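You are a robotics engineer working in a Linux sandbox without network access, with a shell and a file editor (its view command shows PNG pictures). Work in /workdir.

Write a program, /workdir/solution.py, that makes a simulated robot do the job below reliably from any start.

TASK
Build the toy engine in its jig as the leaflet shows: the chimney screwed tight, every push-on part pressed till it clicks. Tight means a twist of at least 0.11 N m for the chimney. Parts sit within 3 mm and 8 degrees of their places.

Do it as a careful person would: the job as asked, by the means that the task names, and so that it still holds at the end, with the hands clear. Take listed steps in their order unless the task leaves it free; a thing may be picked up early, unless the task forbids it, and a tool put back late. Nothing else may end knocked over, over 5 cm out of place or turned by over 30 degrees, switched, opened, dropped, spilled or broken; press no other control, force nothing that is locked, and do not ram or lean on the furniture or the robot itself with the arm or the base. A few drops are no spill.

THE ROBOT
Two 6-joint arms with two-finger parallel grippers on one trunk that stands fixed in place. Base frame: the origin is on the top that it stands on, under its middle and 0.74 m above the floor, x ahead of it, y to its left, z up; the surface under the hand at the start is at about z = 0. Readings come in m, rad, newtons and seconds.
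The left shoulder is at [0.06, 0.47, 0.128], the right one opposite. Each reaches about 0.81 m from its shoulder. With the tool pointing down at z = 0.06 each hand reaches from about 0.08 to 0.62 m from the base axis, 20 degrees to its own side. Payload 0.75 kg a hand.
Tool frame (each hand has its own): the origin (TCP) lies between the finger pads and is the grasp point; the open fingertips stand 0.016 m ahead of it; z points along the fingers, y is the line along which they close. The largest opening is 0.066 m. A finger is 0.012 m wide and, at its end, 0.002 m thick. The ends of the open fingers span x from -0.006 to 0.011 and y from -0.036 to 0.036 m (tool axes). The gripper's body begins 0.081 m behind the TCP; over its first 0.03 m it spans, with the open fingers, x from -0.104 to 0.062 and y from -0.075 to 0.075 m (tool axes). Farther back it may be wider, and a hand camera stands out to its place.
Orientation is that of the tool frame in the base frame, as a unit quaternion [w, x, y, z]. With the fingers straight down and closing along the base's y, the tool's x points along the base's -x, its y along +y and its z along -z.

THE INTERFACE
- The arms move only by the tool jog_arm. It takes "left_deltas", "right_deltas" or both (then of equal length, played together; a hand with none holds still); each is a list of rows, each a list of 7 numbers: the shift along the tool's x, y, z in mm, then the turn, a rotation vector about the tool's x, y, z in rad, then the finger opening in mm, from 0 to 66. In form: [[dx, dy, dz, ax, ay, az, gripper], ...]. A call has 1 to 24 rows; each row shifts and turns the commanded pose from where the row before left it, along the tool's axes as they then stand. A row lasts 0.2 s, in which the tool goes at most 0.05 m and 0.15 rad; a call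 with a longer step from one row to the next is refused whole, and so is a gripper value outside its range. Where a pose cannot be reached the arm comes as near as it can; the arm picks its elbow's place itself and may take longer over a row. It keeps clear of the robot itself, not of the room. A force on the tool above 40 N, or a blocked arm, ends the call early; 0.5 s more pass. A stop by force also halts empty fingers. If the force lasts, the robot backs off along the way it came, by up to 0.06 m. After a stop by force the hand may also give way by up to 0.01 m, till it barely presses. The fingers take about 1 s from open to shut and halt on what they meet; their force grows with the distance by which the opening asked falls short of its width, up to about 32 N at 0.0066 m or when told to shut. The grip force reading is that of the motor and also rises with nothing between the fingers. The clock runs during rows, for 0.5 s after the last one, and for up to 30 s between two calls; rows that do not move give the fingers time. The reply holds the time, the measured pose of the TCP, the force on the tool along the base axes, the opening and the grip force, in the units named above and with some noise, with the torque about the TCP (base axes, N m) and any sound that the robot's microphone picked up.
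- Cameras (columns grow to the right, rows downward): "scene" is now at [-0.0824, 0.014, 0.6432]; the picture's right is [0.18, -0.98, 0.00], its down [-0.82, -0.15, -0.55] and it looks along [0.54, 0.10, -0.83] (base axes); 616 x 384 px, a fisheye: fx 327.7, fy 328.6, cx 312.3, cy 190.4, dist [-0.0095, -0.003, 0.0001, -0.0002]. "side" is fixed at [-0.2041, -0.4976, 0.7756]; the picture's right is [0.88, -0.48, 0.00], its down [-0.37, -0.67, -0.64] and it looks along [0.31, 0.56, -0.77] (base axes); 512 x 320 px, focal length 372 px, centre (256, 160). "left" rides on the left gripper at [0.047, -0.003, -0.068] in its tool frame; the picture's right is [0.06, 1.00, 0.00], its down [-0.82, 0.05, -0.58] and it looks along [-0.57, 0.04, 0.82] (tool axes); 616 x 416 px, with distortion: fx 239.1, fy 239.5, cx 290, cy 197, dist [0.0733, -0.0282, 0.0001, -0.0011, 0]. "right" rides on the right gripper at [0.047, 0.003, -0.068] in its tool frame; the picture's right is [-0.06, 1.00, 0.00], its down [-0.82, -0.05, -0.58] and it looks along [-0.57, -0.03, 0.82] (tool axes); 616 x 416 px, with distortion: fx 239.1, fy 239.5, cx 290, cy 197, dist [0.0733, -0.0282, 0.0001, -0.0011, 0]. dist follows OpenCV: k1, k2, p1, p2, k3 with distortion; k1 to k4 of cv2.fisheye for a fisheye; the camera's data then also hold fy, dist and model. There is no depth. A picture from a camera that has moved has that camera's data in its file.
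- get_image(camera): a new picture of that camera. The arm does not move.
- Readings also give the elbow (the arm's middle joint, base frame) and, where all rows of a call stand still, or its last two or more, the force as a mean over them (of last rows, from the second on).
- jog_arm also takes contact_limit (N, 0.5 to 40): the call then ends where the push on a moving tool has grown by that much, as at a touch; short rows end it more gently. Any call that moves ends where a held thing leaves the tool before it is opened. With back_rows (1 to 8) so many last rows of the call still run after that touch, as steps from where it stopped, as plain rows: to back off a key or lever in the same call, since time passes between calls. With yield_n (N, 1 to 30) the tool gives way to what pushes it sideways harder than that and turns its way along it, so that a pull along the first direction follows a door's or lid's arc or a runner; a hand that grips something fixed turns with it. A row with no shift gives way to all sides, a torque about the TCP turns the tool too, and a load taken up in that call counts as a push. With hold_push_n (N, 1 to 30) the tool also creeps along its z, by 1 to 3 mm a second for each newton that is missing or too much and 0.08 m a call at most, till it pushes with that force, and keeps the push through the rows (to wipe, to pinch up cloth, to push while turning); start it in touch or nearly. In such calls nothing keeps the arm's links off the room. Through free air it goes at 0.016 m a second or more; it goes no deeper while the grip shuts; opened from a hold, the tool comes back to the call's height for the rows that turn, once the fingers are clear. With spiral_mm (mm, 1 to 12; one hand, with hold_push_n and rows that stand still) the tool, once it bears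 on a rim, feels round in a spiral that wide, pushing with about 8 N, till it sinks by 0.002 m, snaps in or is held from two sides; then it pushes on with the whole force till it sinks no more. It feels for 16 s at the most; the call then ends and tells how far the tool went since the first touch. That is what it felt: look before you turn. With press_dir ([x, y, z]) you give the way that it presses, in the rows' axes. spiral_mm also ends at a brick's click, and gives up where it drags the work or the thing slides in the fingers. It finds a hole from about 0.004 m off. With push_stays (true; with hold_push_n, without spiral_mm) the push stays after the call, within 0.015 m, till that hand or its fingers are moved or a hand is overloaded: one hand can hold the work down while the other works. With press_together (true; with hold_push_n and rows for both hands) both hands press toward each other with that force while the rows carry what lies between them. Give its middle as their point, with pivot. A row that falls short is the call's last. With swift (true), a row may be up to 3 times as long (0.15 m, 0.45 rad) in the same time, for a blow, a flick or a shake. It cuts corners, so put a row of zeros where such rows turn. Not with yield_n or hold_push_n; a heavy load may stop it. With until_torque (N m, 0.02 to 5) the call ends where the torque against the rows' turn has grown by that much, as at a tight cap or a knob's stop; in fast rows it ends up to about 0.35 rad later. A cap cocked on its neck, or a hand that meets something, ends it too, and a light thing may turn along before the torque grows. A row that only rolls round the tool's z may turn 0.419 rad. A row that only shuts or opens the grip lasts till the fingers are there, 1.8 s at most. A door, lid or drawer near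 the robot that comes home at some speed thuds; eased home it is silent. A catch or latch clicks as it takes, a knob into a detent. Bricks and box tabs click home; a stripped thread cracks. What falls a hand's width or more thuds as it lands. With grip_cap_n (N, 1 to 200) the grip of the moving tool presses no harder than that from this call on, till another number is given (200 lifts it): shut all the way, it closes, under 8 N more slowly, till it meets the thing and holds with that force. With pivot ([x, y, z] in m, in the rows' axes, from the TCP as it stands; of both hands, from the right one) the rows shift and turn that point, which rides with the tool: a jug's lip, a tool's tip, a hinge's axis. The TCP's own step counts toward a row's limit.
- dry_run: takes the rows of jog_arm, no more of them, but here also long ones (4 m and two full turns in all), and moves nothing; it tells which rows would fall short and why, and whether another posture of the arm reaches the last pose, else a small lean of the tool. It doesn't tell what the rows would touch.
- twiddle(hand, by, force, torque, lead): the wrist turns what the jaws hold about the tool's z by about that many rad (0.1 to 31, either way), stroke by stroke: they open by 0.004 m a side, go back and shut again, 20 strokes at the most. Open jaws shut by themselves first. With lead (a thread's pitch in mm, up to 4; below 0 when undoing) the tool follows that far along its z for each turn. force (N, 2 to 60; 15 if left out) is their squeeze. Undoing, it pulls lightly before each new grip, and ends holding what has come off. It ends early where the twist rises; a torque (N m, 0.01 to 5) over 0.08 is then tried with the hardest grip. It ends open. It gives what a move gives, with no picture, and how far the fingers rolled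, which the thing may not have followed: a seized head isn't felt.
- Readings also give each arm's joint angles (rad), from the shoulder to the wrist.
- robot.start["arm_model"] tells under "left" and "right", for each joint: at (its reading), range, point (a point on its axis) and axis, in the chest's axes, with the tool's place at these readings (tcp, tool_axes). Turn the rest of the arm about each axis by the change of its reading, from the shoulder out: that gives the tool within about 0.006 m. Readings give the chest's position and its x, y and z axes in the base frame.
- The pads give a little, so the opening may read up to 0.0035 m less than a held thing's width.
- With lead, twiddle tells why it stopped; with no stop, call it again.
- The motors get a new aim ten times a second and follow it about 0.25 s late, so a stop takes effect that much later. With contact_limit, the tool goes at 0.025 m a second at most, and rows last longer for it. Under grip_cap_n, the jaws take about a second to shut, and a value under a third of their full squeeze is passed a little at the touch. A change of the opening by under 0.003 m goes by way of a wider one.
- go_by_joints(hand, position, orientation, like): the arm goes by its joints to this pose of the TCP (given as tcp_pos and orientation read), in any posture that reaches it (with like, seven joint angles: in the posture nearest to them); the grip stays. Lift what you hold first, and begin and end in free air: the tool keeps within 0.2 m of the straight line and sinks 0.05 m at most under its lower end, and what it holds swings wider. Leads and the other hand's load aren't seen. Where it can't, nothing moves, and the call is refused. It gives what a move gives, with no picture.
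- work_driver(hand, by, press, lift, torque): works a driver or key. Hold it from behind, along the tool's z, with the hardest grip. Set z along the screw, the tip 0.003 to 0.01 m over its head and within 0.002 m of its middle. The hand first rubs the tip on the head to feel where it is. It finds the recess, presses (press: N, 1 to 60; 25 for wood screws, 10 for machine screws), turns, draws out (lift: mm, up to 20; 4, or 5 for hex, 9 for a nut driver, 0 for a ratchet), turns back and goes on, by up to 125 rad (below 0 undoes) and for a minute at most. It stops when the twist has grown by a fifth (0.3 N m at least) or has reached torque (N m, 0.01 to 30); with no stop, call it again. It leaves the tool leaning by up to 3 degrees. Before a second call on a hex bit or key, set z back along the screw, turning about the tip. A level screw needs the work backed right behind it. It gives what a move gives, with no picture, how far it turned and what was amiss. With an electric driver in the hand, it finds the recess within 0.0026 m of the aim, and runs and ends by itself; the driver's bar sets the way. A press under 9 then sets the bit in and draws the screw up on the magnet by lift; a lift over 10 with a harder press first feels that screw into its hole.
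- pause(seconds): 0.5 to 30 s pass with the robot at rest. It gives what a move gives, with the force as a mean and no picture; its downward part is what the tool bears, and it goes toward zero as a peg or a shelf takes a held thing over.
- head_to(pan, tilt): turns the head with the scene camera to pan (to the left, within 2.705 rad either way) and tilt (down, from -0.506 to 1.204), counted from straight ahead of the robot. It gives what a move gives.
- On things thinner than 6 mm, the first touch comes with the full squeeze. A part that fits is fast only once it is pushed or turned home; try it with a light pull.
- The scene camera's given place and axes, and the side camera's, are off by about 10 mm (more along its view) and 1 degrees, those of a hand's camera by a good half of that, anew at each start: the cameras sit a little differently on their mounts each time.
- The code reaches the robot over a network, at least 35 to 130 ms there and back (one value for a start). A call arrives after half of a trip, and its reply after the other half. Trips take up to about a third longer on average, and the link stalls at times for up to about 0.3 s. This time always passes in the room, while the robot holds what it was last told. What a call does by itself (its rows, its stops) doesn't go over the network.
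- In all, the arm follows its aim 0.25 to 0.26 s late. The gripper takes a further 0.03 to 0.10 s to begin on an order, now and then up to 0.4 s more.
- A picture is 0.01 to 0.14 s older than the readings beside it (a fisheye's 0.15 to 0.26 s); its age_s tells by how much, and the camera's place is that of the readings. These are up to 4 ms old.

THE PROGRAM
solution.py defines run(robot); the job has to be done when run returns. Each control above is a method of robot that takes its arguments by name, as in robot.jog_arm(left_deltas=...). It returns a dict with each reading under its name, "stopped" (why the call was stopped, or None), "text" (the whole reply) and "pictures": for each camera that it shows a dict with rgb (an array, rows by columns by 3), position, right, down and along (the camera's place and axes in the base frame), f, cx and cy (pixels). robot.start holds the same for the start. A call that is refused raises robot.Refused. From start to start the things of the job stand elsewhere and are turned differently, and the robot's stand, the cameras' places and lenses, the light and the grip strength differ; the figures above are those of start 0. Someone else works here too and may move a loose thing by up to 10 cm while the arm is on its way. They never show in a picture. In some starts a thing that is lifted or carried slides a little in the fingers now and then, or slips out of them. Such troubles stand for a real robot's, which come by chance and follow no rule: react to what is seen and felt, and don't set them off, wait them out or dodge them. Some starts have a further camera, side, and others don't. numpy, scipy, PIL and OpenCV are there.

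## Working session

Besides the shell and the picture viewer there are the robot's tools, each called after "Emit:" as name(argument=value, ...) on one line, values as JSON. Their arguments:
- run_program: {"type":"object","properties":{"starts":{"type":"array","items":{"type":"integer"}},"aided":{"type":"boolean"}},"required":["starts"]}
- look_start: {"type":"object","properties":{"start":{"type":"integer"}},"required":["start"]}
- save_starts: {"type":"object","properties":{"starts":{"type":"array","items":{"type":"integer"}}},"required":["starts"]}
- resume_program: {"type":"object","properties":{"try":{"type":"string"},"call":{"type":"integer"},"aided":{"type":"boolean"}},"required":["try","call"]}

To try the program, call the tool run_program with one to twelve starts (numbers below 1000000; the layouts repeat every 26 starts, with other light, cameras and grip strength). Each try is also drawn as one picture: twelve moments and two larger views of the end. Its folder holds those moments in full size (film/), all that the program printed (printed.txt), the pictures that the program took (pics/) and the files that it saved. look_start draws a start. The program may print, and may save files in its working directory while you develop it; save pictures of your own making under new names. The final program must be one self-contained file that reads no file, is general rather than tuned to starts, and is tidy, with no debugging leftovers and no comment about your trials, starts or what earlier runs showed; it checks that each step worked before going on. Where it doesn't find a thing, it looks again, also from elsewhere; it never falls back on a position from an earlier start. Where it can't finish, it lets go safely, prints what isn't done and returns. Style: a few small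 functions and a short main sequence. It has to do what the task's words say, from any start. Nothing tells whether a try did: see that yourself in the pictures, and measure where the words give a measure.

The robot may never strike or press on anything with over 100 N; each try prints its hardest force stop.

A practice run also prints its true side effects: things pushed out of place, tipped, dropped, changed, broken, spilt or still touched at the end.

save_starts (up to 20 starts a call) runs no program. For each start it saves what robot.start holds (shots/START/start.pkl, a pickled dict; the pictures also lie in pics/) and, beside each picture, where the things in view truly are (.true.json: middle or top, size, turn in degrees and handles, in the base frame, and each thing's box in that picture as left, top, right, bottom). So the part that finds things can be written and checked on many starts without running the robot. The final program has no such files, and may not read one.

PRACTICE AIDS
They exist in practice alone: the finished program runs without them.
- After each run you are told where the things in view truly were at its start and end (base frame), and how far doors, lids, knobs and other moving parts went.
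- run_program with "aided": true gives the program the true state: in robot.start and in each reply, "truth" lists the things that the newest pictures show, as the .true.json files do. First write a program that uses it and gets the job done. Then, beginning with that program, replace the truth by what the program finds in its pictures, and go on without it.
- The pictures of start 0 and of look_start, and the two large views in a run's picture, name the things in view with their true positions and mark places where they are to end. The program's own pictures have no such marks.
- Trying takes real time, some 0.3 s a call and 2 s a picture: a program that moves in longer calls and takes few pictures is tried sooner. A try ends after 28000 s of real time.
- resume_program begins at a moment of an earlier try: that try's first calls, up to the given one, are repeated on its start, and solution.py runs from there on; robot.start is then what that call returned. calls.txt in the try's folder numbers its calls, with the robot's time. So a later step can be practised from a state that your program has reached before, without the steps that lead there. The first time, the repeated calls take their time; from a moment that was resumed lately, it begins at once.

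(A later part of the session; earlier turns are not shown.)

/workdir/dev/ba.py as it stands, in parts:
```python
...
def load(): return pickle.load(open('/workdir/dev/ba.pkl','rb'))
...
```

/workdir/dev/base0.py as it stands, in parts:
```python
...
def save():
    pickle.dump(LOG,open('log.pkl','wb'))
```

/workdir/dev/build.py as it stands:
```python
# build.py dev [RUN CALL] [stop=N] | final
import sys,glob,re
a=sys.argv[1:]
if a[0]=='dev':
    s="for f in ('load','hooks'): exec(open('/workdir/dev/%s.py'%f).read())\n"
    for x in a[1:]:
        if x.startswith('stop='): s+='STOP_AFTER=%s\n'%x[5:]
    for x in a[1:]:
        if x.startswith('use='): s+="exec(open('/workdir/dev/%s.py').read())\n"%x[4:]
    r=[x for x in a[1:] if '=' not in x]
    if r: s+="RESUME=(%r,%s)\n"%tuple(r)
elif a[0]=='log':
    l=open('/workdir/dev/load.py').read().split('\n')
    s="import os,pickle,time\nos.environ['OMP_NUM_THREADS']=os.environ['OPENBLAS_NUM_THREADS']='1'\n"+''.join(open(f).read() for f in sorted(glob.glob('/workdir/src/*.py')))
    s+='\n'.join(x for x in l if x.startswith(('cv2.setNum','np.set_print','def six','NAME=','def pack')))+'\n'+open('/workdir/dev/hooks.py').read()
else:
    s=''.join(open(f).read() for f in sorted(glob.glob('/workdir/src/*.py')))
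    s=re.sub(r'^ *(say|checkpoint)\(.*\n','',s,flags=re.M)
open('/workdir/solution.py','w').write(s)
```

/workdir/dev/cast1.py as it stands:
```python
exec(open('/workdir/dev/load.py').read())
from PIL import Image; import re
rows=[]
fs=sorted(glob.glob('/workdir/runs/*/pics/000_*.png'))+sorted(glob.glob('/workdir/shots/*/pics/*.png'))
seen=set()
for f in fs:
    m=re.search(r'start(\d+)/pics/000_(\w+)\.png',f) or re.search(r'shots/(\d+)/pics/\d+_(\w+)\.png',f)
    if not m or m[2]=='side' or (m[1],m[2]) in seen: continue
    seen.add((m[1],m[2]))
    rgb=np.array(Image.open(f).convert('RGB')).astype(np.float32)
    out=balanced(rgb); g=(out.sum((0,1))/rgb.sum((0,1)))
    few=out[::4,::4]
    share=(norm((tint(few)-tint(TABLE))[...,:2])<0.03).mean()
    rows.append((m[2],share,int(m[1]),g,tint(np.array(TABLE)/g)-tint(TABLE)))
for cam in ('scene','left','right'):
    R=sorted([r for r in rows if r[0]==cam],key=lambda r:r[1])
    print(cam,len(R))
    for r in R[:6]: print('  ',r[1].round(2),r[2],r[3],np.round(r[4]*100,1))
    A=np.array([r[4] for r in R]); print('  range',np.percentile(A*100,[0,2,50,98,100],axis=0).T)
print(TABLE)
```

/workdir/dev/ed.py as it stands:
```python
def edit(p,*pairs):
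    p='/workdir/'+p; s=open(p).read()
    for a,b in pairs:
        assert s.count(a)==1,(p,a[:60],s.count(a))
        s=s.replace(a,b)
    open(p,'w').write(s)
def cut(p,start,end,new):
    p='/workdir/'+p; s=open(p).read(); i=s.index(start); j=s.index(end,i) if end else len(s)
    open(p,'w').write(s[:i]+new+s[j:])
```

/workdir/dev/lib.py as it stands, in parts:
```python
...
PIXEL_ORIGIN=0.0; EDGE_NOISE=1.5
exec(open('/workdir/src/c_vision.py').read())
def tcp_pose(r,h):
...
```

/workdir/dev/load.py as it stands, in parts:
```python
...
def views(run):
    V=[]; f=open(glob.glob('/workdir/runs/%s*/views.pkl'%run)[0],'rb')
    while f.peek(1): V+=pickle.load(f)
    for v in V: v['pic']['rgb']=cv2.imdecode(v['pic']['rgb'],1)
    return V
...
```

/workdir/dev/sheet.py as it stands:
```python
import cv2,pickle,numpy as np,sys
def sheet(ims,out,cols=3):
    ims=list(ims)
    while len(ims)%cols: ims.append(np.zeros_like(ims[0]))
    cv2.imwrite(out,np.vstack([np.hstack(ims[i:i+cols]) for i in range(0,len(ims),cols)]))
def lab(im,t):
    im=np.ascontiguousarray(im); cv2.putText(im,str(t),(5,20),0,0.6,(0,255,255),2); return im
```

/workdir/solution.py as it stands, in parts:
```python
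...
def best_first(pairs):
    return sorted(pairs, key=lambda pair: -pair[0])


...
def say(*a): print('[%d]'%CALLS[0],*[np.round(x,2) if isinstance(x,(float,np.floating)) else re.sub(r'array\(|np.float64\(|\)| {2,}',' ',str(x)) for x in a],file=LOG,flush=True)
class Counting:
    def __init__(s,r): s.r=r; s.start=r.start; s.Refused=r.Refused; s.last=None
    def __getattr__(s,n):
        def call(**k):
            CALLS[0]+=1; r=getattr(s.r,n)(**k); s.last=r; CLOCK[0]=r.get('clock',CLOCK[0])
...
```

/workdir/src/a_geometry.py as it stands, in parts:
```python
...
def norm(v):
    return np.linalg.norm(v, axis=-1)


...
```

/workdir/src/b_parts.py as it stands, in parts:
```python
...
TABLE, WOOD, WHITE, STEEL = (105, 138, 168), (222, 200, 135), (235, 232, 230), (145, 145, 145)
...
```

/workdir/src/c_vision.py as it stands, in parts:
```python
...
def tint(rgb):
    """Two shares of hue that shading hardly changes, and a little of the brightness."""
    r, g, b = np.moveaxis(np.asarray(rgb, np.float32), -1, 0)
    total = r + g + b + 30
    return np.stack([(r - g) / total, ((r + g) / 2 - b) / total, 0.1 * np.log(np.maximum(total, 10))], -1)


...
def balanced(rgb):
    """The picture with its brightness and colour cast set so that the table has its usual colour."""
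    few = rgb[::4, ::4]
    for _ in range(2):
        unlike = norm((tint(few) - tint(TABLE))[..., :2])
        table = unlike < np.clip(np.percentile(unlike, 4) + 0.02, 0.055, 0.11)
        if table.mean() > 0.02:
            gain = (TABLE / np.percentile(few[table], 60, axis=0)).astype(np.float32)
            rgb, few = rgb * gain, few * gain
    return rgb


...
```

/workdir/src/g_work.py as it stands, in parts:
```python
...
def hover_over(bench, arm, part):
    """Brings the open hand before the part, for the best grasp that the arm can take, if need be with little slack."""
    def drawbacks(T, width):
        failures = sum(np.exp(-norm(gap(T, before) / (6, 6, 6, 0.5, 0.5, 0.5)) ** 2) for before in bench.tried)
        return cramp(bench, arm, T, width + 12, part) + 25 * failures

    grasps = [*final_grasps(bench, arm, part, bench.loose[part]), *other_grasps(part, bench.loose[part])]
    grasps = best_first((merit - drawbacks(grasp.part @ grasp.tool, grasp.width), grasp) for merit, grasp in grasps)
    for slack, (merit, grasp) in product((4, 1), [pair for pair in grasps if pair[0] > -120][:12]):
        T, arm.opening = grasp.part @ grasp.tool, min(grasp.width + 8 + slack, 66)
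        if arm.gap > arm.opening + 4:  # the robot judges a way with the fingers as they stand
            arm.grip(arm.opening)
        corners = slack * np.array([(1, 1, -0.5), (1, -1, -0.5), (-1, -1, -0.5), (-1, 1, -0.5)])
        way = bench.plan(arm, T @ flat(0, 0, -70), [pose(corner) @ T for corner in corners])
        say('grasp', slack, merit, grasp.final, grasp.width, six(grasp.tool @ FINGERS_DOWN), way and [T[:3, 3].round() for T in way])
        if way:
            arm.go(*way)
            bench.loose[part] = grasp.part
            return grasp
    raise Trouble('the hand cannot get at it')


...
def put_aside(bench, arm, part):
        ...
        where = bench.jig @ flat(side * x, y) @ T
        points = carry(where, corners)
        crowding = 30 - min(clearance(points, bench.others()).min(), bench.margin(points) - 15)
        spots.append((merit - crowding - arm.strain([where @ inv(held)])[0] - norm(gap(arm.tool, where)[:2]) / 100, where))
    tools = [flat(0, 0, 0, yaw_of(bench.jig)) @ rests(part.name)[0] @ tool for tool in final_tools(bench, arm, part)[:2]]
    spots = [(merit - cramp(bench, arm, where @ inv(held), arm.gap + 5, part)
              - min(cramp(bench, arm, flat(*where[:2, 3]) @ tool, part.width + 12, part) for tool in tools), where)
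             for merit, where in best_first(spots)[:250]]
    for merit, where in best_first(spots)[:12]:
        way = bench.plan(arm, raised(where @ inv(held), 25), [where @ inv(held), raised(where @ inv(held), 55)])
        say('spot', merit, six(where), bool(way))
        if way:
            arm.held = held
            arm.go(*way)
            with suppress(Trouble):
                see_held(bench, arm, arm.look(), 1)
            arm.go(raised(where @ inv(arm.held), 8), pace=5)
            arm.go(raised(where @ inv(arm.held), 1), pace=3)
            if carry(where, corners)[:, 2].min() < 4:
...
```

```bash
cd /workdir; python dev/cast1.py; python - <<'E'
from PIL import Image
W=Image.new('RGB',(154*9,104*7))
i=0
for s in range(70000,70020):
    for c in ('scene','left','right'):
        W.paste(Image.open(f'/workdir/shots/{s}/pics/000_{c}.png').resize((154,104)),(154*(i%9),104*(i//9))); i+=1
for c in ('scene','left','right'):
    W.paste(Image.open(f'/workdir/runs/061_start26019/pics/000_{c}.png').resize((154,104)),(154*(i%9),104*(i//9))); i+=1
W.save('/workdir/pics/t.png')
E
cat src/e_calibration.py; sed -n 1,40p src/a_geometry.py
```

```text
scene 92
   0.25 1 [1.17 1.2  1.24] [ 0.7  1.5 -1.7]
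   0.25 70010 [1.05 1.11 1.21] [ 1.4  3.7 -1.2]
   0.27 70004 [1.06 1.04 1.05] [-0.6  0.1 -0.4]
   0.27 19 [0.94 0.97 1.02] [0.8 2.3 0.2]
   0.27 70008 [0.88 1.03 1.16] [ 4.   6.2 -0.3]
   0.27 26002 [1.22 1.18 1.12] [-0.6 -2.1 -1.4]
  range [[-1.36 -0.58  0.94  3.69  6.69]
 [-2.12 -0.26  2.59  5.9   9.09]
 [-3.08 -3.03 -1.03  1.12  1.41]]
left 92
   0.08 26012 [1.35 1.44 1.51] [ 1.8  2.9 -3.4]
   0.09 70004 [1.25 1.28 1.28] [ 0.7  0.6 -2.2]
   0.09 146 [0.61 0.67 0.75] [1.9 4.9 3.6]
   0.1 224 [0.7  0.74 0.8 ] [1.4 3.3 2.7]
   0.12 70008 [0.83 0.87 0.91] [1.1 2.3 1.3]
   0.14 302 [0.65 0.7  0.73] [1.8 2.1 3.4]
  range [[-1.12 -0.44  1.23  2.91  5.03]
 [-4.64 -1.14  2.67  5.47  8.09]
 [-5.09 -3.63 -1.55  3.41  3.96]]
right 92
   0.0 16 [1. 1. 1.] [0. 0. 0.]
   0.0 380 [1. 1. 1.] [0. 0. 0.]
   0.0 146 [1. 1. 1.] [0. 0. 0.]
   0.17 26016 [0.92 1.   1.03] [2.1 2.2 0.1]
   0.17 276 [0.95 1.   1.06] [ 1.3  2.7 -0.1]
   0.27 70006 [0.91 1.03 1.18] [ 3.   6.4 -0.5]
  range [[-0.96 -0.63  1.12  5.31  6.33]
 [-1.65 -0.52  2.94 10.17 10.89]
 [-2.87 -2.69 -0.35  1.44  2.35]]
(105, 138, 168)


# ---------------------------------------------------------------- calibration

JOINT_ERRORS = np.array([0.7, 0.5, 0.7, 2, 2, 2.5]) * DEG


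def calibrate(arms, jig, sightings):
    """Sets the arms' joint offsets and camera mounts that explain the sightings best; gives the jig's pose.

    A sighting is an arm, its read joint angles (None for its own fingers), a fitted pose and that pose's doubt.
    """
    usual = np.r_[30, 30, 1, 0.002, 0.002, 0.1, np.tile(np.r_[JOINT_ERRORS, [5] * 3, [0.6 * DEG] * 3], len(arms))]
    errors = np.zeros(len(usual))
    for round_ in range(8):
        rows, misses = [np.diag(1 / usual)], [errors / usual]
        for arm, joints, seen, doubt in sightings:
            own, slopes = 6 + 12 * arms.index(arm), np.zeros((6, len(usual)))
            T = arm.given_mount @ step(errors[own + 6:own + 12]) @ seen
            slopes[:, own + 6:own + 12] = adjoint(inv(seen))
            if joints is not None:
                tool, by_joint = arm.chain(joints + errors[own:own + 6])
                slopes[:, :6] = -np.eye(6)
                slopes[:, own:own + 6] = adjoint(inv(T) @ pose(turn=-unstep(tool)[3:])) @ by_joint
                T = inv(jig @ step(errors[:6])) @ tool @ T
            scale = inv(np.linalg.cholesky(doubt))
            if round_ > 2:
                scale /= np.sqrt(1 + (norm(scale @ unstep(T)) / 4) ** 2)
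            rows.append(scale @ slopes)
            misses.append(scale @ unstep(T))
        errors -= np.linalg.lstsq(np.vstack(rows), np.concatenate(misses), rcond=None)[0]
    for arm, own in zip(arms, errors[6:].reshape(-1, 12)):
        arm.offsets, arm.mount = own[:6], arm.given_mount @ step(own[6:])
    return jig @ step(errors[:6])


def viewpoint(arm, point, distance, yaw=0, pitch=0, roll=0):
    """A tool pose from which the hand's camera sees a point between the fingers (angles in degrees)."""
    T = (flat(0, 0, 0, (yaw - 90) * arm.outward * DEG) @ pose(turn=-pitch * DEG * Y)
         @ pose(turn=-roll * arm.outward * DEG * X) @ FINGERS_DOWN)
    T[:3, 3] = point - T[:3, :3] @ (arm.mount[:3, 3] + distance * unit(np.array([-0.42, 0, 0.9])))
    return T


def learn_arm(bench, arm, first_guess, sightings):
    """Looks at the jig from many sides to learn where the hand and its camera truly are."""
    good = 0
    for *angles, roll in ((270, 0, 0, 0), (250, 30, 8, 0), (250, -30, 8, 0), (280, 0, 25, 0), (220, 0, -18, 0),
                          (220, 0, 0, 18), (220, 0, 0, -14), (170, 0, 0, 0)):
        if not bench.visit(arm, [viewpoint(arm, bench.jig[:3, 3], *angles, roll + more) for more in (0, 8, 16, 26)]):
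            continue
        view = arm.look()
        guess, doubt = bench.jig, doubt_at(bench.jig, view.pose, 4, 2 if good < 3 else 1)
        if not good:
            for _, found in Looks(alone('jig')).find([view], bench.jig[:3, 3], 80, count=1):
                guess = found @ flat(0, 0, 0, np.pi * (found[:2, 0] @ guess[:2, 0] < 0))
            doubt = spread((8, 8, 12), (3, 3, 4))
        fit = Fit(view, alone('jig'), inv(view.pose) @ guess, doubt, view.fingers)
        say('jig', angles, fit.quality)
        if fit.quality > 0.55:
            good += 1
            sightings.append((arm, view.joints, fit.pose, 2 * fit.doubt + doubt_at(bench.jig, view.pose, 0.7, 0.15)))
            if good > 3:
                fit = Fit(view, fingers(66), inv(arm.mount), doubt_at(arm.tool, view.pose, 2, 0.3))
                sightings += [(arm, None, fit.pose, 9 * fit.doubt + spread(0.3, 0.3))] * bool(fit.quality > 0.5)
            bench.jig = calibrate(bench.arms, first_guess, sightings)
    say('learnt', six(bench.jig), arm.offsets / DEG, six(inv(arm.given_mount) @ arm.mount))
    if good < 5:
        raise Trouble(f'the {arm.side} hand does not see the jig well enough')
"""Builds the toy engine in its jig, in the leaflet's order.

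The things are found by fitting their shapes to the pictures. Each arm is first calibrated on the jig. Each part is then
picked up, lined up by the hand's camera and put on, and checked by its looks, its click or its twist.
"""
from collections import defaultdict, namedtuple
from contextlib import suppress
from functools import cache
from itertools import chain, islice, product

import cv2
import numpy as np
from scipy.ndimage import distance_transform_edt
from scipy.spatial import ConvexHull
from scipy.spatial.transform import Rotation

DEG = np.pi / 180
X, Y, Z = np.eye(3)


class Trouble(Exception):
    """A step did not work."""


# ---------------------------------------------------------------- poses (4 x 4, mm and rad)

def pose(shift=(0, 0, 0), turn=(0, 0, 0)):
    T = np.eye(4)
    T[:3, :3] = cv2.Rodrigues(np.array(turn, float))[0]
    T[:3, 3] = shift
    return T


def flat(x, y, z=0.0, yaw=0.0):
    return pose((x, y, z), (0, 0, yaw))


def raised(T, height):
    return flat(0, 0, height) @ T
```

View /workdir/pics/t.png

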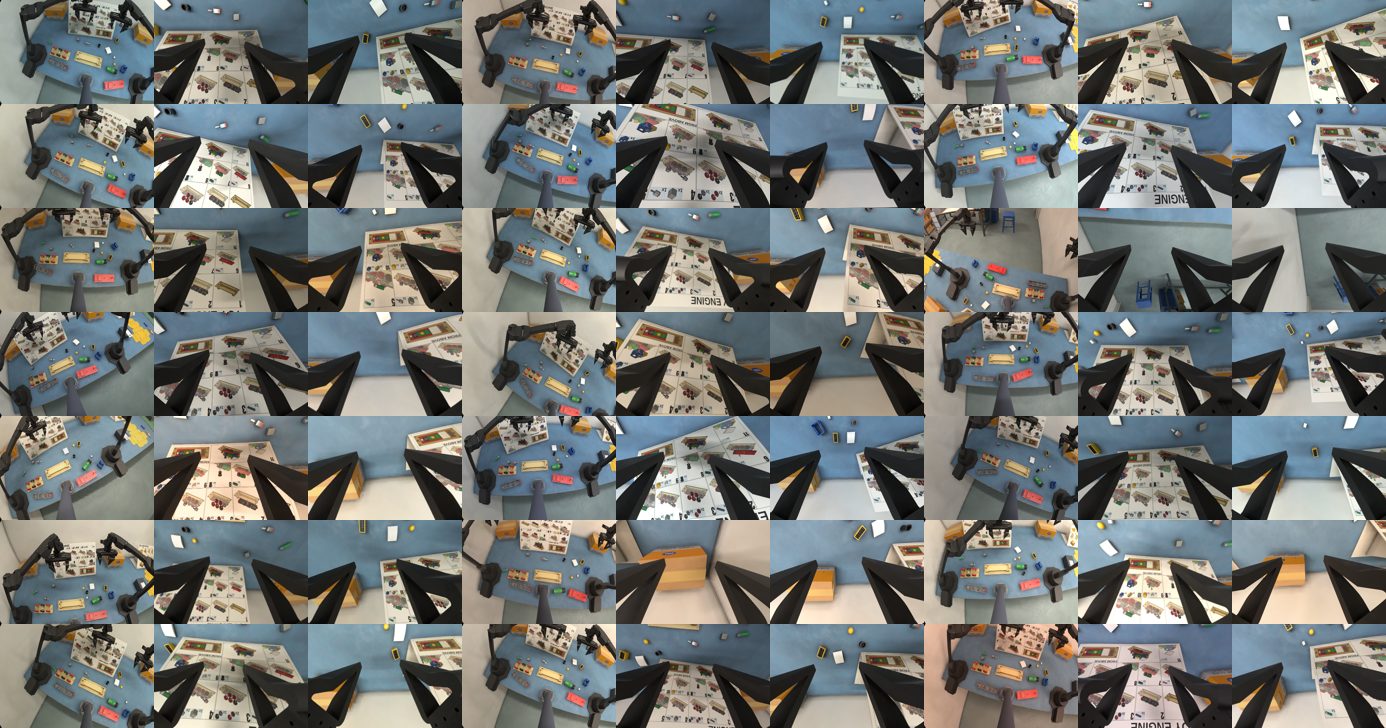

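```bash
cd /workdir; cat > dev/cast2.py <<'E'
exec(open('/workdir/dev/load.py').read())
def gain_of(few,n,cap,pc=4):
    G=np.ones(3)
    for _ in range(n):
        unlike = norm((tint(few) - tint(TABLE))[..., :2])
        table = unlike < np.clip(np.percentile(unlike, pc) + 0.02, 0.055, cap)
        if table.mean() > 0.02:
            gain = (TABLE / np.percentile(few[table], 60, axis=0)).astype(np.float32)
            G, few = G * gain, few * gain
    return G
for run in ('061_start26008','061_start26013'):
  V=[(r['call'],r['pic']['rgb'][::6,::6].astype(np.float32)) for r in views(run) if r['call']>0]
  base=[gain_of(f,2,0.055) for c,f in V]
  for opt in ((2,0.11),(3,0.15),(3,0.15,8),(3,0.15,12)):
    out=[]
    for cast in (None,(1.15,1,0.9),(1.28,1,0.85),(1.4,1,0.78),(0.97,1,1.13)):
        bad=[]
        for (c,f),g in zip(V,base):
            k=np.ones(3) if cast is None else g/g[1]*cast
            e=gain_of((f*k).clip(0,255),*opt)*k/g
            if abs(np.log(e/e[1])).max()>0.03 or abs(np.log(e[1]))>0.08: bad.append(c)
        out.append(bad if len(bad)<8 else len(bad))
    print(run,len(V),opt,out)
E
python dev/cast2.py
```

```text
061_start26008 129 (2, 0.11) [[], [], [], 129, [364, 368, 373]]
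061_start26008 129 (3, 0.15) [[], [], [], 73, [364, 368, 373]]
061_start26008 129 (3, 0.15, 8) [[], [], [], 70, [364, 368, 373]]
061_start26008 129 (3, 0.15, 12) [[], [], [], 70, [364, 368, 373]]
061_start26013 130 (2, 0.11) [[], [], [], 130, []]
061_start26013 130 (3, 0.15) [[], [], [], 81, []]
061_start26013 130 (3, 0.15, 8) [[], [], [], 79, []]
061_start26013 130 (3, 0.15, 12) [[], [], [], 79, []]
```

```bash
cd /workdir; grep -v dry_run runs/061_start26012/log.txt | awk '/before chimney/,/before dome/' | grep -E 'CHECK|stroke|TROUBLE|SEAT|relaxed|^\[[0-9]+\] \[' | cut -c1-200; echo; grep -v dry_run runs/061_start26022/log.txt | awk '/before cell/,/before footplate/' | grep -E 'CHECK|TROUBLE|SEAT|grasp|spot|>>|gripped' | cut -c1-260
```

```text
[441] CHECKPOINT before chimney real 905 cpu 65 sim 621
[492] TROUBLE chimney the fingers missed it [ 111.88 -179.65 19.41 -34.93 132.83 13.86] 19.3
[563] relaxed [-0.14 0.21 4.87 0.21 -0.36 0.15]
[570] stroke 0 True 17.9 [-0.95 -1.28 -2.34] 0.03
[576] stroke 1 True 18.7 [ 2.81 -0.98 0.09] 0.03
[584] stroke 2 True 18.6 [ 1.23 -0.88 -0.03] 0.02
[590] stroke 3 True 18.7 [ 0.93 -0.88 -0.74] -0.0
[597] stroke 4 True 18.4 [ 0.04 -0.68 -0.73] -0.02
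[603] stroke 5 True 18.3 [ 1.02 -1.37 -0.53] 0.03
[610] stroke 6 True 18.5 [ 0.75 -0.99 -0.55] -0.0
[616] stroke 7 True 18.5 [ 1.13 -0.87 -0.23] 0.01
[627] stroke 8 True 18.3 [-0.16 -0.97 -1.12] 0.04
[633] stroke 9 True 18.7 [ 0.43 -0.87 0.27] 0.04
[644] stroke 10 True 18.5 [ 0.74 -0.97 -0.73] 0.05
[651] stroke 11 True 18.2 [-0.26 -1.16 -1.71] -0.02
[656] stroke 12 False 18.8 [0.06 0.22 0.06] -0.07
[663] [0. 0. 0.06 0.14 0.17 0.22 0.21 0.22 0.24]
[669] CHECKPOINT before dome real 1618 cpu 103 sim 1104

[315] CHECKPOINT before cell real 668 cpu 48 sim 444
[322] grasp 4 17.16 True 14 [ 4.56 0. 19.21 0. 18. 0. ] None
[328] grasp 4 16.3 True 14 [ 3.61 0. 19.52 0. 10. 0. ] None
[332] grasp 4 15.43 True 14 [ 3.61 0. 19.52 0. 10. 0. ] [ [170., -49., 113.] ,  [200., 116., 100.] ,  [193., 374., 87.] ,  [193., 374., 87.] ]
[341]  >> jog_arm ["left hand out of reach, approached as far as the arm can: row 1 (row 1: the arm would meet the robot's body; short by 0.004 m and 0.0 rad "]
[342] TROUBLE cell out of reach [ 195.14 374.3 54.05 -124.38 -114.59 0.94] 26.2
[352]  >> jog_arm ["left hand out of reach, approached as far as the arm can: row 10 (row 10: the arm would meet the robot's body; short by 0.004 m and 0.0 rad "]
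[353] TROUBLE cell out of reach [226.37 444.56 96.78 147.27 85.37 -23.08] 66.0
[371] grasp 4 1.92 True 14 [ 4.56 0. 19.21 0. 18. 0. ] None
[377] grasp 4 -2.32 True 14 [ 4.56 0. 19.21 0. 18. 0. ] None
[383] grasp 4 -5.29 True 14 [ 3.61 0. 19.52 0. 10. 0. ] None
[389] grasp 4 -5.53 True 14 [ 2.3 0. 19.5 0. -0. 0. ] None
[390] grasp 4 -5.54 False 50.0 [ -0.6 5.63 19.11 -11.77 11.77 89.44] [ [262., 472., 85.] ,  [231., 430., 86.] ,  [200., 388., 87.] ,  [200., 388., 87.] ]
[398] gripped 49.5 [-0.31 0.48 0.11]
[401] spot 6.96 [229.69 299.46 0.19 -0.05 0.04 -89.92] True
[413] grasp 4 24.99 True 14 [ 2.3 0. 19.5 0. -0. 0. ] [ [232., 299., 77.] ,  [231., 298., 83.] ,  [230., 297., 89.] ,  [230., 297., 89.] ]
[419] gripped 13.2 [ 0.37 -0.04 0.71]
[440]  >> jog_arm ['heard: snap']
[446] CHECKPOINT before footplate real 839 cpu 64 sim 593
```

```bash
cd /workdir; cat > /tmp/e.py <<'E'
exec(open('dev/ed.py').read())
edit('src/c_vision.py',("""    for _ in range(2):
        unlike""","""    for _ in range(3):
        unlike"""),("0.055, 0.11)","0.055, 0.15)"))
edit('src/g_work.py',("""    for slack, (merit, grasp) in product((4, 1), [pair for pair in grasps if pair[0] > -120][:12]):""","""    for slack, grasp in product((4, 1), [grasp for merit, grasp in grasps[:12] if merit > -120]):"""),
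("say('grasp', slack, merit, ","say('grasp', slack, "),
("    for merit, where in best_first(spots)[:12]:","    for _, where in best_first(spots)[:12]:"),("say('spot', merit, ","say('spot', "))
E
python /tmp/e.py; python dev/build.py final; python -m pyflakes solution.py 2>&1 | head; python -c "import ast;ast.parse(open('solution.py').read())"; python dev/build.py log; python -c "import ast;ast.parse(open('solution.py').read())"; python -c "print([(s,s%26) for s in (78001,78002,78003,78004,78006,78007,78009,78015,78017,78018,78024,26019)])"
```

```text
python3.13: No module named pyflakes
[(78001, 1), (78002, 2), (78003, 3), (78004, 4), (78006, 6), (78007, 7), (78009, 9), (78015, 15), (78017, 17), (78018, 18), (78024, 24), (26019, 19)]
```

Emit:
run_program(starts=[78001,78002,78003,78004,78006,78007,78015,78017,78024,26019])

```text
start 78001: the program ran to its end; ended at 1221 s after 798 calls; force stops 0; side effects: none; picture: runs/064_start78001/film.png
truly, at the start (base frame, m): engine chassis middle [0.047, 0.25, 0.012], turned -106.0 degrees; geared wheelset middle [0.14, 0.26, 0.026], turned -90.0 degrees; plain wheelset middle [0.14, 0.312, 0.026], turned -90.0 degrees; plain wheelset middle [0.14, 0.208, 0.026], turned -90.0 degrees; engine motor middle [0.258, 0.106, 0.008], turned -107.0 degrees; ballast weight middle [0.226, 0.245, 0.011], turned -91.0 degrees; green boiler middle [0.138, -0.153, 0.025], turned -100.0 degrees; green cell middle [0.214, 0.332, 0.007], turned -80.0 degrees; red footplate middle [0.05, -0.241, 0.035], turned -97.0 degrees; chimney middle [0.315, -0.065, 0.015], turned -67.0 degrees; yellow dome middle [0.268, -0.112, 0.009], turned -70.0 degrees; headlamp middle [0.137, -0.249, 0.009], turned -125.0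 degrees; blue cab middle [0.209, -0.303, 0.022], turned -109.0 degrees; cab roof middle [0.366, -0.165, 0.007], turned -81.0 degrees; coal bunker middle [0.337, -0.237, 0.012], turned -123.0 degrees; engine leaflet middle [0.461, 0.136, 0.133], turned -95.0 degrees
truly, at the end (base frame, m): engine chassis middle [0.165, 0.027, 0.034], turned -90.0 degrees; geared wheelset middle [0.163, 0.061, 0.03], turned -90.0 degrees; plain wheelset middle [0.163, 0.016, 0.03], turned -90.0 degrees; plain wheelset middle [0.164, -0.028, 0.03], turned -90.0 degrees; engine motor middle [0.164, 0.077, 0.038], turned -90.0 degrees; ballast weight middle [0.164, -0.045, 0.035], turned -90.0 degrees; green boiler middle [0.164, -0.007, 0.079], turned -90.0 degrees; green cell middle [0.165, 0.017, 0.04], turned -90.0 degrees; red footplate middle [0.165, 0.02, 0.072], turned -90.0 degrees; chimney middle [0.164, -0.036, 0.11], turned -94.0 degrees; yellow dome middle [0.164, 0.0, 0.105], turned -73.0 degrees; headlamp middle [0.164, -0.058, 0.063], turned -90.0 degrees; blue cab middle [0.165, 0.059, 0.076], turned -90.0 degrees; cab roof middle [0.165, 0.059, 0.099], turned -90.0 degrees; coal bunker middle [0.165, 0.093, 0.066], turned -90.0 degrees; small parts carton middle [0.545, 0.48, 0.065], turned -84.0 degrees
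boiler: it has been moved
The engine is built.

start 78002: the program ran to its end; ended at 1217 s after 760 calls; force stops 0; side effects: none; picture: runs/064_start78002/film.png
truly, at the start (base frame, m): engine chassis middle [0.042, 0.286, 0.012], turned -69.0 degrees; geared wheelset middle [0.14, 0.26, 0.026], turned -90.0 degrees; plain wheelset middle [0.14, 0.312, 0.026], turned -90.0 degrees; plain wheelset middle [0.14, 0.208, 0.026], turned -90.0 degrees; engine motor middle [0.258, 0.2, 0.008], turned -78.0 degrees; ballast weight middle [0.21, 0.261, 0.011], turned -57.0 degrees; green boiler middle [0.086, -0.057, 0.025], turned -85.0 degrees; green cell middle [0.223, 0.336, 0.007], turned -119.0 degrees; red footplate middle [0.036, -0.231, 0.035], turned -114.0 degrees; chimney middle [0.218, -0.135, 0.015], turned -59.0 degrees; yellow dome middle [0.332, -0.196, 0.009], turned -84.0 degrees; headlamp middle [0.247, -0.244, 0.009], turned -107.0 degrees; blue cab middle [0.152, -0.197, 0.022], turned -116.0 degrees; cab roof middle [0.297, -0.108, 0.007], turned -119.0 degrees; coal bunker middle [0.352, -0.246, 0.012], turned -118.0 degrees; engine leaflet middle [0.452, 0.103, 0.133], turned -91.0 degrees
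truly, at the end (base frame, m): engine chassis middle [0.165, 0.026, 0.034], turned -90.0 degrees; geared wheelset middle [0.165, 0.059, 0.03], turned -90.0 degrees; plain wheelset middle [0.164, 0.015, 0.03], turned -90.0 degrees; plain wheelset middle [0.164, -0.029, 0.03], turned -90.0 degrees; engine motor middle [0.164, 0.076, 0.038], turned -91.0 degrees; ballast weight middle [0.165, -0.047, 0.035], turned -90.0 degrees; green boiler middle [0.165, -0.008, 0.079], turned -90.0 degrees; green cell middle [0.165, 0.016, 0.04], turned -90.0 degrees; red footplate middle [0.165, 0.019, 0.072], turned -90.0 degrees; chimney middle [0.165, -0.037, 0.11], turned -77.0 degrees; yellow dome middle [0.165, -0.001, 0.105], turned -82.0 degrees; headlamp middle [0.165, -0.059, 0.063], turned -91.0 degrees; blue cab middle [0.165, 0.058, 0.076], turned -90.0 degrees; cab roof middle [0.165, 0.058, 0.099], turned -90.0 degrees; coal bunker middle [0.165, 0.092, 0.066], turned -90.0 degrees; small parts carton middle [0.545, 0.48, 0.065], turned -84.0 degrees
The engine is built.

start 78003: the program ran to its end; ended at 1197 s after 791 calls; force stops 0; side effects: none; picture: runs/064_start78003/film.png
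truly, at the start (base frame, m): engine chassis middle [0.018, 0.154, 0.012], turned -105.0 degrees; geared wheelset middle [0.14, 0.26, 0.026], turned -90.0 degrees; plain wheelset middle [0.14, 0.312, 0.026], turned -90.0 degrees; plain wheelset middle [0.14, 0.208, 0.026], turned -90.0 degrees; engine motor middle [0.347, 0.053, 0.008], turned -77.0 degrees; ballast weight middle [0.318, 0.227, 0.011], turned -75.0 degrees; green boiler middle [0.172, -0.162, 0.025], turned -101.0 degrees; green cell middle [0.302, 0.293, 0.007], turned -65.0 degrees; red footplate middle [0.042, -0.268, 0.035], turned -100.0 degrees; chimney middle [0.106, -0.136, 0.015], turned -122.0 degrees; yellow dome middle [0.329, -0.077, 0.009], turned -85.0 degrees; headlamp middle [0.235, -0.167, 0.009], turned -114.0 degrees; blue cab middle [0.197, -0.333, 0.022], turned -106.0 degrees; cab roof middle [0.298, -0.154, 0.007], turned -93.0 degrees; coal bunker middle [0.277, -0.262, 0.012], turned -79.0 degrees; engine leaflet middle [0.506, 0.029, 0.133], turned -86.0 degrees
truly, at the end (base frame, m): engine chassis middle [0.164, 0.026, 0.034], turned -90.0 degrees; geared wheelset middle [0.163, 0.059, 0.03], turned -90.0 degrees; plain wheelset middle [0.164, 0.015, 0.03], turned -90.0 degrees; plain wheelset middle [0.163, -0.029, 0.03], turned -90.0 degrees; engine motor middle [0.165, 0.075, 0.038], turned -89.0 degrees; ballast weight middle [0.164, -0.047, 0.035], turned -90.0 degrees; green boiler middle [0.164, -0.008, 0.079], turned -90.0 degrees; green cell middle [0.164, 0.016, 0.041], turned -90.0 degrees; red footplate middle [0.164, 0.019, 0.072], turned -90.0 degrees; chimney middle [0.164, -0.037, 0.11], turned -141.0 degrees; yellow dome middle [0.164, -0.001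, 0.105], turned -82.0 degrees; headlamp middle [0.164, -0.059, 0.063], turned -88.0 degrees; blue cab middle [0.164, 0.058, 0.076], turned -90.0 degrees; cab roof middle [0.164, 0.058, 0.099], turned -90.0 degrees; coal bunker middle [0.164, 0.092, 0.066], turned -90.0 degrees; small parts carton middle [0.545, 0.48, 0.065], turned -84.0 degrees
The engine is built.

start 78004: the program ran to its end; ended at 1181 s after 792 calls; force stops 0; side effects: none; picture: runs/064_start78004/film.png
truly, at the start (base frame, m): engine chassis middle [0.06, 0.299, 0.012], turned -100.0 degrees; geared wheelset middle [0.14, 0.26, 0.026], turned -90.0 degrees; plain wheelset middle [0.14, 0.312, 0.026], turned -90.0 degrees; plain wheelset middle [0.14, 0.208, 0.026], turned -90.0 degrees; engine motor middle [0.283, 0.098, 0.008], turned -88.0 degrees; ballast weight middle [0.331, 0.239, 0.011], turned -84.0 degrees; green boiler middle [0.16, -0.206, 0.025], turned -100.0 degrees; green cell middle [0.294, 0.318, 0.007], turned -119.0 degrees; red footplate middle [0.015, -0.203, 0.035], turned -83.0 degrees; chimney middle [0.346, -0.08, 0.015], turned -80.0 degrees; yellow dome middle [0.226, -0.175, 0.009], turned -89.0 degrees; headlamp middle [0.111, -0.165, 0.009], turned -95.0 degrees; blue cab middle [0.14, -0.348, 0.022], turned -113.0 degrees; cab roof middle [0.294, -0.143, 0.007], turned -86.0 degrees; coal bunker middle [0.285, -0.307, 0.012], turned -107.0 degrees; engine leaflet middle [0.498, -0.112, 0.133], turned -98.0 degrees
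truly, at the end (base frame, m): engine chassis middle [0.165, 0.032, 0.038], turned -90.0 degrees; geared wheelset middle [0.166, 0.065, 0.037], turned -90.0 degrees; plain wheelset middle [0.166, 0.021, 0.034], turned -90.0 degrees; plain wheelset middle [0.166, -0.023, 0.032], turned -90.0 degrees; engine motor middle [0.166, 0.081, 0.045], turned -90.0 degrees; ballast weight middle [0.165, -0.041, 0.036], turned -90.0 degrees; green boiler middle [0.165, -0.004, 0.082], turned -91.0 degrees; green cell middle [0.165, 0.022, 0.045], turned -90.0 degrees; red footplate middle [0.165, 0.023, 0.076], turned -90.0 degrees; chimney middle [0.166, -0.035, 0.112], turned -99.0 degrees; yellow dome middle [0.166, 0.001, 0.108], turned -87.0 degrees; headlamp middle [0.166, -0.055, 0.063], turned -90.0 degrees; blue cab middle [0.165, 0.062, 0.083], turned -90.0 degrees; cab roof middle [0.165, 0.061, 0.106], turned -90.0 degrees; coal bunker middle [0.165, 0.096, 0.075], turned -90.0 degrees; small parts carton middle [0.545, 0.48, 0.065], turned -84.0 degrees
The engine is built.

start 78006: the program ran to its end; ended at 1289 s after 842 calls; force stops 0; side effects: none; picture: runs/064_start78006/film.png
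truly, at the start (base frame, m): engine chassis middle [0.008, 0.172, 0.012], turned -78.0 degrees; geared wheelset middle [0.14, 0.26, 0.026], turned -90.0 degrees; plain wheelset middle [0.14, 0.312, 0.026], turned -90.0 degrees; plain wheelset middle [0.14, 0.208, 0.026], turned -90.0 degrees; engine motor middle [0.313, 0.154, 0.008], turned -96.0 degrees; ballast weight middle [0.308, 0.256, 0.011], turned -70.0 degrees; green boiler middle [0.163, -0.185, 0.025], turned -75.0 degrees; green cell middle [0.229, 0.375, 0.007], turned -51.0 degrees; red footplate middle [0.049, -0.148, 0.035], turned -109.0 degrees; chimney middle [0.234, -0.155, 0.015], turned -78.0 degrees; yellow dome middle [0.324, -0.107, 0.009], turned -52.0 degrees; headlamp middle [0.14, -0.267, 0.009], turned -66.0 degrees; blue cab middle [0.125, -0.323, 0.022], turned -62.0 degrees; cab roof middle [0.306, -0.204, 0.007], turned -50.0 degrees; coal bunker middle [0.285, -0.3, 0.012], turned -118.0 degrees; engine leaflet middle [0.482, 0.011, 0.133], turned -89.0 degrees
truly, at the end (base frame, m): engine chassis middle [0.165, 0.026, 0.034], turned -90.0 degrees; geared wheelset middle [0.164, 0.06, 0.03], turned -90.0 degrees; plain wheelset middle [0.165, 0.016, 0.03], turned -90.0 degrees; plain wheelset middle [0.166, -0.028, 0.03], turned -90.0 degrees; engine motor middle [0.165, 0.077, 0.038], turned -90.0 degrees; ballast weight middle [0.165, -0.046, 0.035], turned -90.0 degrees; green boiler middle [0.165, -0.007, 0.079], turned -90.0 degrees; green cell middle [0.165, 0.017, 0.041], turned -90.0 degrees; red footplate middle [0.165, 0.02, 0.072], turned -90.0 degrees; chimney middle [0.165, -0.036, 0.11], turned -111.0 degrees; yellow dome middle [0.165, 0.0, 0.105],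 turned -53.0 degrees; headlamp middle [0.165, -0.059, 0.063], turned -90.0 degrees; blue cab middle [0.165, 0.059, 0.076], turned 90.0 degrees; cab roof middle [0.165, 0.059, 0.099], turned -90.0 degrees; coal bunker middle [0.165, 0.092, 0.066], turned -90.0 degrees; small parts carton middle [0.545, 0.48, 0.065], turned -84.0 degrees
roof: it has been moved
The engine is built.

start 78007: the program ran to its end; ended at 1153 s after 774 calls; force stops 0; side effects: none; picture: runs/064_start78007/film.png
truly, at the start (base frame, m): engine chassis middle [0.055, 0.147, 0.012], turned -88.0 degrees; geared wheelset middle [0.14, 0.26, 0.026], turned -90.0 degrees; plain wheelset middle [0.14, 0.312, 0.026], turned -90.0 degrees; plain wheelset middle [0.14, 0.208, 0.026], turned -90.0 degrees; engine motor middle [0.314, 0.15, 0.008], turned -74.0 degrees; ballast weight middle [0.289, 0.254, 0.011], turned -102.0 degrees; green boiler middle [0.136, -0.166, 0.025], turned -86.0 degrees; green cell middle [0.162, 0.377, 0.007], turned -76.0 degrees; red footplate middle [0.045, -0.206, 0.035], turned -101.0 degrees; chimney middle [0.342, -0.066, 0.015], turned -87.0 degrees; yellow dome middle [0.249, -0.067, 0.009], turned -59.0 degrees; headlamp middle [0.271, -0.199, 0.009], turned -95.0 degrees; blue cab middle [0.136, -0.333, 0.022], turned -100.0 degrees; cab roof middle [0.288, -0.13, 0.007], turned -92.0 degrees; coal bunker middle [0.366, -0.184, 0.012], turned -111.0 degrees; engine leaflet middle [0.51, 0.079, 0.133], turned -94.0 degrees
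truly, at the end (base frame, m): engine chassis middle [0.165, 0.026, 0.034], turned -90.0 degrees; geared wheelset middle [0.164, 0.06, 0.03], turned -90.0 degrees; plain wheelset middle [0.164, 0.016, 0.03], turned -90.0 degrees; plain wheelset middle [0.164, -0.029, 0.03], turned -90.0 degrees; engine motor middle [0.164, 0.076, 0.038], turned -91.0 degrees; ballast weight middle [0.165, -0.047, 0.035], turned -90.0 degrees; green boiler middle [0.165, -0.008, 0.079], turned -90.0 degrees; green cell middle [0.165, 0.016, 0.04], turned -90.0 degrees; red footplate middle [0.165, 0.02, 0.072], turned -90.0 degrees; chimney middle [0.165, -0.036, 0.11], turned -104.0 degrees; yellow dome middle [0.165, -0.001, 0.105], turned -96.0 degrees; headlamp middle [0.165, -0.059, 0.063], turned -90.0 degrees; blue cab middle [0.165, 0.059, 0.076], turned -90.0 degrees; cab roof middle [0.165, 0.059, 0.099], turned -90.0 degrees; coal bunker middle [0.165, 0.092, 0.066], turned -90.0 degrees; small parts carton middle [0.545, 0.48, 0.065], turned -84.0 degrees
The engine is built.

start 78015: the program ran to its end; ended at 1265 s after 819 calls; force stops 0; side effects: none; picture: runs/064_start78015/film.png
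truly, at the start (base frame, m): engine chassis middle [0.049, 0.259, 0.012], turned -83.0 degrees; geared wheelset middle [0.14, 0.26, 0.026], turned -90.0 degrees; plain wheelset middle [0.14, 0.312, 0.026], turned -90.0 degrees; plain wheelset middle [0.14, 0.208, 0.026], turned -90.0 degrees; engine motor middle [0.282, 0.147, 0.008], turned -110.0 degrees; ballast weight middle [0.224, 0.271, 0.011], turned -91.0 degrees; green boiler middle [0.09, -0.177, 0.025], turned -83.0 degrees; green cell middle [0.279, 0.239, 0.007], turned -89.0 degrees; red footplate middle [0.01, -0.166, 0.035], turned -98.0 degrees; chimney middle [0.267, -0.027, 0.015], turned -128.0 degrees; yellow dome middle [0.168, -0.118, 0.009], turned -86.0 degrees; headlamp middle [0.258, -0.202, 0.009], turned -93.0 degrees; blue cab middle [0.177, -0.277, 0.022], turned -89.0 degrees; cab roof middle [0.317, -0.191, 0.007], turned -69.0 degrees; coal bunker middle [0.275, -0.287, 0.012], turned -90.0 degrees; engine leaflet middle [0.453, 0.096, 0.133], turned -101.0 degrees
truly, at the end (base frame, m): engine chassis middle [0.164, 0.026, 0.034], turned -90.0 degrees; geared wheelset middle [0.164, 0.059, 0.03], turned -89.0 degrees; plain wheelset middle [0.163, 0.015, 0.03], turned -90.0 degrees; plain wheelset middle [0.163, -0.029, 0.03], turned -90.0 degrees; engine motor middle [0.164, 0.075, 0.038], turned -90.0 degrees; ballast weight middle [0.164, -0.047, 0.035], turned -90.0 degrees; green boiler middle [0.164, -0.008, 0.079], turned -90.0 degrees; green cell middle [0.164, 0.016, 0.04], turned -90.0 degrees; red footplate middle [0.164, 0.019, 0.072], turned -90.0 degrees; chimney middle [0.164, -0.037, 0.11], turned -145.0 degrees; yellow dome middle [0.164, -0.001, 0.105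], turned -117.0 degrees; headlamp middle [0.164, -0.059, 0.063], turned -89.0 degrees; blue cab middle [0.164, 0.058, 0.076], turned -90.0 degrees; cab roof middle [0.164, 0.058, 0.099], turned -90.0 degrees; coal bunker middle [0.164, 0.092, 0.066], turned -90.0 degrees; small parts carton middle [0.545, 0.48, 0.065], turned -84.0 degrees
The engine is built.

start 78017: the program ran to its end; ended at 1190 s after 764 calls; force stops 0; side effects: none; picture: runs/064_start78017/film.png
truly, at the start (base frame, m): engine chassis middle [0.063, 0.188, 0.012], turned -85.0 degrees; geared wheelset middle [0.14, 0.26, 0.026], turned -90.0 degrees; plain wheelset middle [0.14, 0.312, 0.026], turned -90.0 degrees; plain wheelset middle [0.14, 0.208, 0.026], turned -90.0 degrees; engine motor middle [0.247, 0.081, 0.008], turned -112.0 degrees; ballast weight middle [0.262, 0.283, 0.011], turned -80.0 degrees; green boiler middle [0.121, -0.173, 0.025], turned -113.0 degrees; green cell middle [0.2, 0.334, 0.007], turned -75.0 degrees; red footplate middle [0.03, -0.149, 0.035], turned -96.0 degrees; chimney middle [0.262, -0.067, 0.015], turned -106.0 degrees; yellow dome middle [0.209, -0.14, 0.009], turned -86.0 degrees; headlamp middle [0.233, -0.226, 0.009], turned -108.0 degrees; blue cab middle [0.1, -0.295, 0.022], turned -74.0 degrees; cab roof middle [0.31, -0.18, 0.007], turned -67.0 degrees; coal bunker middle [0.193, -0.295, 0.012], turned -117.0 degrees; engine leaflet middle [0.427, 0.105, 0.133], turned -79.0 degrees
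truly, at the end (base frame, m): engine chassis middle [0.165, 0.026, 0.034], turned -90.0 degrees; geared wheelset middle [0.164, 0.059, 0.03], turned -90.0 degrees; plain wheelset middle [0.164, 0.015, 0.03], turned -90.0 degrees; plain wheelset middle [0.165, -0.029, 0.03], turned -90.0 degrees; engine motor middle [0.165, 0.076, 0.038], turned -90.0 degrees; ballast weight middle [0.166, -0.046, 0.035], turned -90.0 degrees; green boiler middle [0.165, -0.008, 0.079], turned -90.0 degrees; green cell middle [0.165, 0.016, 0.04], turned -91.0 degrees; red footplate middle [0.165, 0.019, 0.072], turned -90.0 degrees; chimney middle [0.165, -0.037, 0.11], turned -123.0 degrees; yellow dome middle [0.165, -0.001, 0.105], turned -85.0 degrees; headlamp middle [0.165, -0.059, 0.063], turned -89.0 degrees; blue cab middle [0.165, 0.058, 0.076], turned -90.0 degrees; cab roof middle [0.165, 0.058, 0.099], turned -90.0 degrees; coal bunker middle [0.165, 0.092, 0.066], turned -90.0 degrees; small parts carton middle [0.545, 0.48, 0.065], turned -84.0 degrees
The engine is built.

start 78024: the program ran to its end; ended at 1230 s after 788 calls; force stops 0; side effects: none; picture: runs/064_start78024/film.png
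truly, at the start (base frame, m): engine chassis middle [0.011, 0.179, 0.012], turned -94.0 degrees; geared wheelset middle [0.09, 0.21, 0.026], turned -90.0 degrees; plain wheelset middle [0.09, 0.262, 0.026], turned -90.0 degrees; plain wheelset middle [0.09, 0.158, 0.026], turned -90.0 degrees; engine motor middle [0.252, 0.009, 0.008], turned -93.0 degrees; ballast weight middle [0.273, 0.162, 0.011], turned -88.0 degrees; green boiler middle [0.017, -0.124, 0.025], turned -79.0 degrees; green cell middle [0.113, 0.334, 0.007], turned -72.0 degrees; red footplate middle [-0.003, -0.288, 0.035], turned -104.0 degrees; chimney middle [0.269, -0.156, 0.015], turned -93.0 degrees; yellow dome middle [0.131, -0.228, 0.009], turned -87.0 degrees; headlamp middle [0.151, -0.285, 0.009], turned -90.0 degrees; blue cab middle [0.206, -0.377, 0.022], turned -105.0 degrees; cab roof middle [0.265, -0.262, 0.007], turned -65.0 degrees; coal bunker middle [0.279, -0.336, 0.012], turned -127.0 degrees; small parts carton middle [0.495, 0.43, 0.065], turned -84.0 degrees
truly, at the end (base frame, m): engine chassis middle [0.115, -0.024, 0.034], turned -90.0 degrees; geared wheelset middle [0.115, 0.01, 0.03], turned -90.0 degrees; plain wheelset middle [0.114, -0.034, 0.03], turned -90.0 degrees; plain wheelset middle [0.114, -0.078, 0.03], turned -90.0 degrees; engine motor middle [0.114, 0.026, 0.038], turned -92.0 degrees; ballast weight middle [0.114, -0.096, 0.035], turned -90.0 degrees; green boiler middle [0.115, -0.058, 0.079], turned -90.0 degrees; green cell middle [0.115, -0.033, 0.04], turned -90.0 degrees; red footplate middle [0.115, -0.03, 0.072], turned -90.0 degrees; chimney middle [0.115, -0.086, 0.11], turned -133.0 degrees; yellow dome middle [0.116, -0.051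, 0.105], turned -87.0 degrees; headlamp middle [0.115, -0.109, 0.063], turned -91.0 degrees; blue cab middle [0.115, 0.009, 0.076], turned -90.0 degrees; cab roof middle [0.115, 0.009, 0.099], turned -90.0 degrees; coal bunker middle [0.116, 0.042, 0.066], turned -90.0 degrees; small parts carton middle [0.495, 0.43, 0.065], turned -84.0 degrees
The engine is built.

start 26019: the program ran to its end; ended at 1137 s after 755 calls; force stops 0; side effects: none; picture: runs/064_start26019/film.png
truly, at the start (base frame, m): engine chassis middle [0.006, 0.165, 0.012], turned -92.0 degrees; geared wheelset middle [0.14, 0.26, 0.026], turned -90.0 degrees; plain wheelset middle [0.14, 0.312, 0.026], turned -90.0 degrees; plain wheelset middle [0.14, 0.208, 0.026], turned -90.0 degrees; engine motor middle [0.266, 0.18, 0.008], turned -89.0 degrees; ballast weight middle [0.225, 0.274, 0.011], turned -78.0 degrees; green boiler middle [0.162, -0.183, 0.025], turned -81.0 degrees; green cell middle [0.273, 0.276, 0.007], turned -87.0 degrees; red footplate middle [0.038, -0.155, 0.035], turned -72.0 degrees; chimney middle [0.263, -0.14, 0.015], turned -73.0 degrees; yellow dome middle [0.29, -0.214, 0.009], turned -84.0 degrees; headlamp middle [0.325, -0.25, 0.009], turned -75.0 degrees; blue cab middle [0.165, -0.292, 0.022], turned -92.0 degrees; cab roof middle [0.268, -0.078, 0.007], turned -57.0 degrees; coal bunker middle [0.251, -0.303, 0.012], turned -69.0 degrees; engine leaflet middle [0.437, -0.013, 0.133], turned -89.0 degrees
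truly, at the end (base frame, m): engine chassis middle [0.165, 0.027, 0.034], turned -90.0 degrees; geared wheelset middle [0.164, 0.061, 0.03], turned -90.0 degrees; plain wheelset middle [0.164, 0.016, 0.03], turned -90.0 degrees; plain wheelset middle [0.164, -0.028, 0.03], turned -90.0 degrees; engine motor middle [0.164, 0.077, 0.038], turned -91.0 degrees; ballast weight middle [0.164, -0.045, 0.035], turned -90.0 degrees; green boiler middle [0.165, -0.007, 0.079], turned -90.0 degrees; green cell middle [0.165, 0.017, 0.04], turned -90.0 degrees; red footplate middle [0.165, 0.02, 0.072], turned -90.0 degrees; chimney middle [0.165, -0.036, 0.11], turned -113.0 degrees; yellow dome middle [0.165, 0.0, 0.105], turned -84.0 degrees; headlamp middle [0.165, -0.058, 0.063], turned -89.0 degrees; blue cab middle [0.165, 0.059, 0.076], turned -90.0 degrees; cab roof middle [0.165, 0.059, 0.099], turned -90.0 degrees; coal bunker middle [0.165, 0.093, 0.066], turned -90.0 degrees; small parts carton middle [0.555, -0.51, 0.065], turned -93.0 degrees
The engine is built.
```

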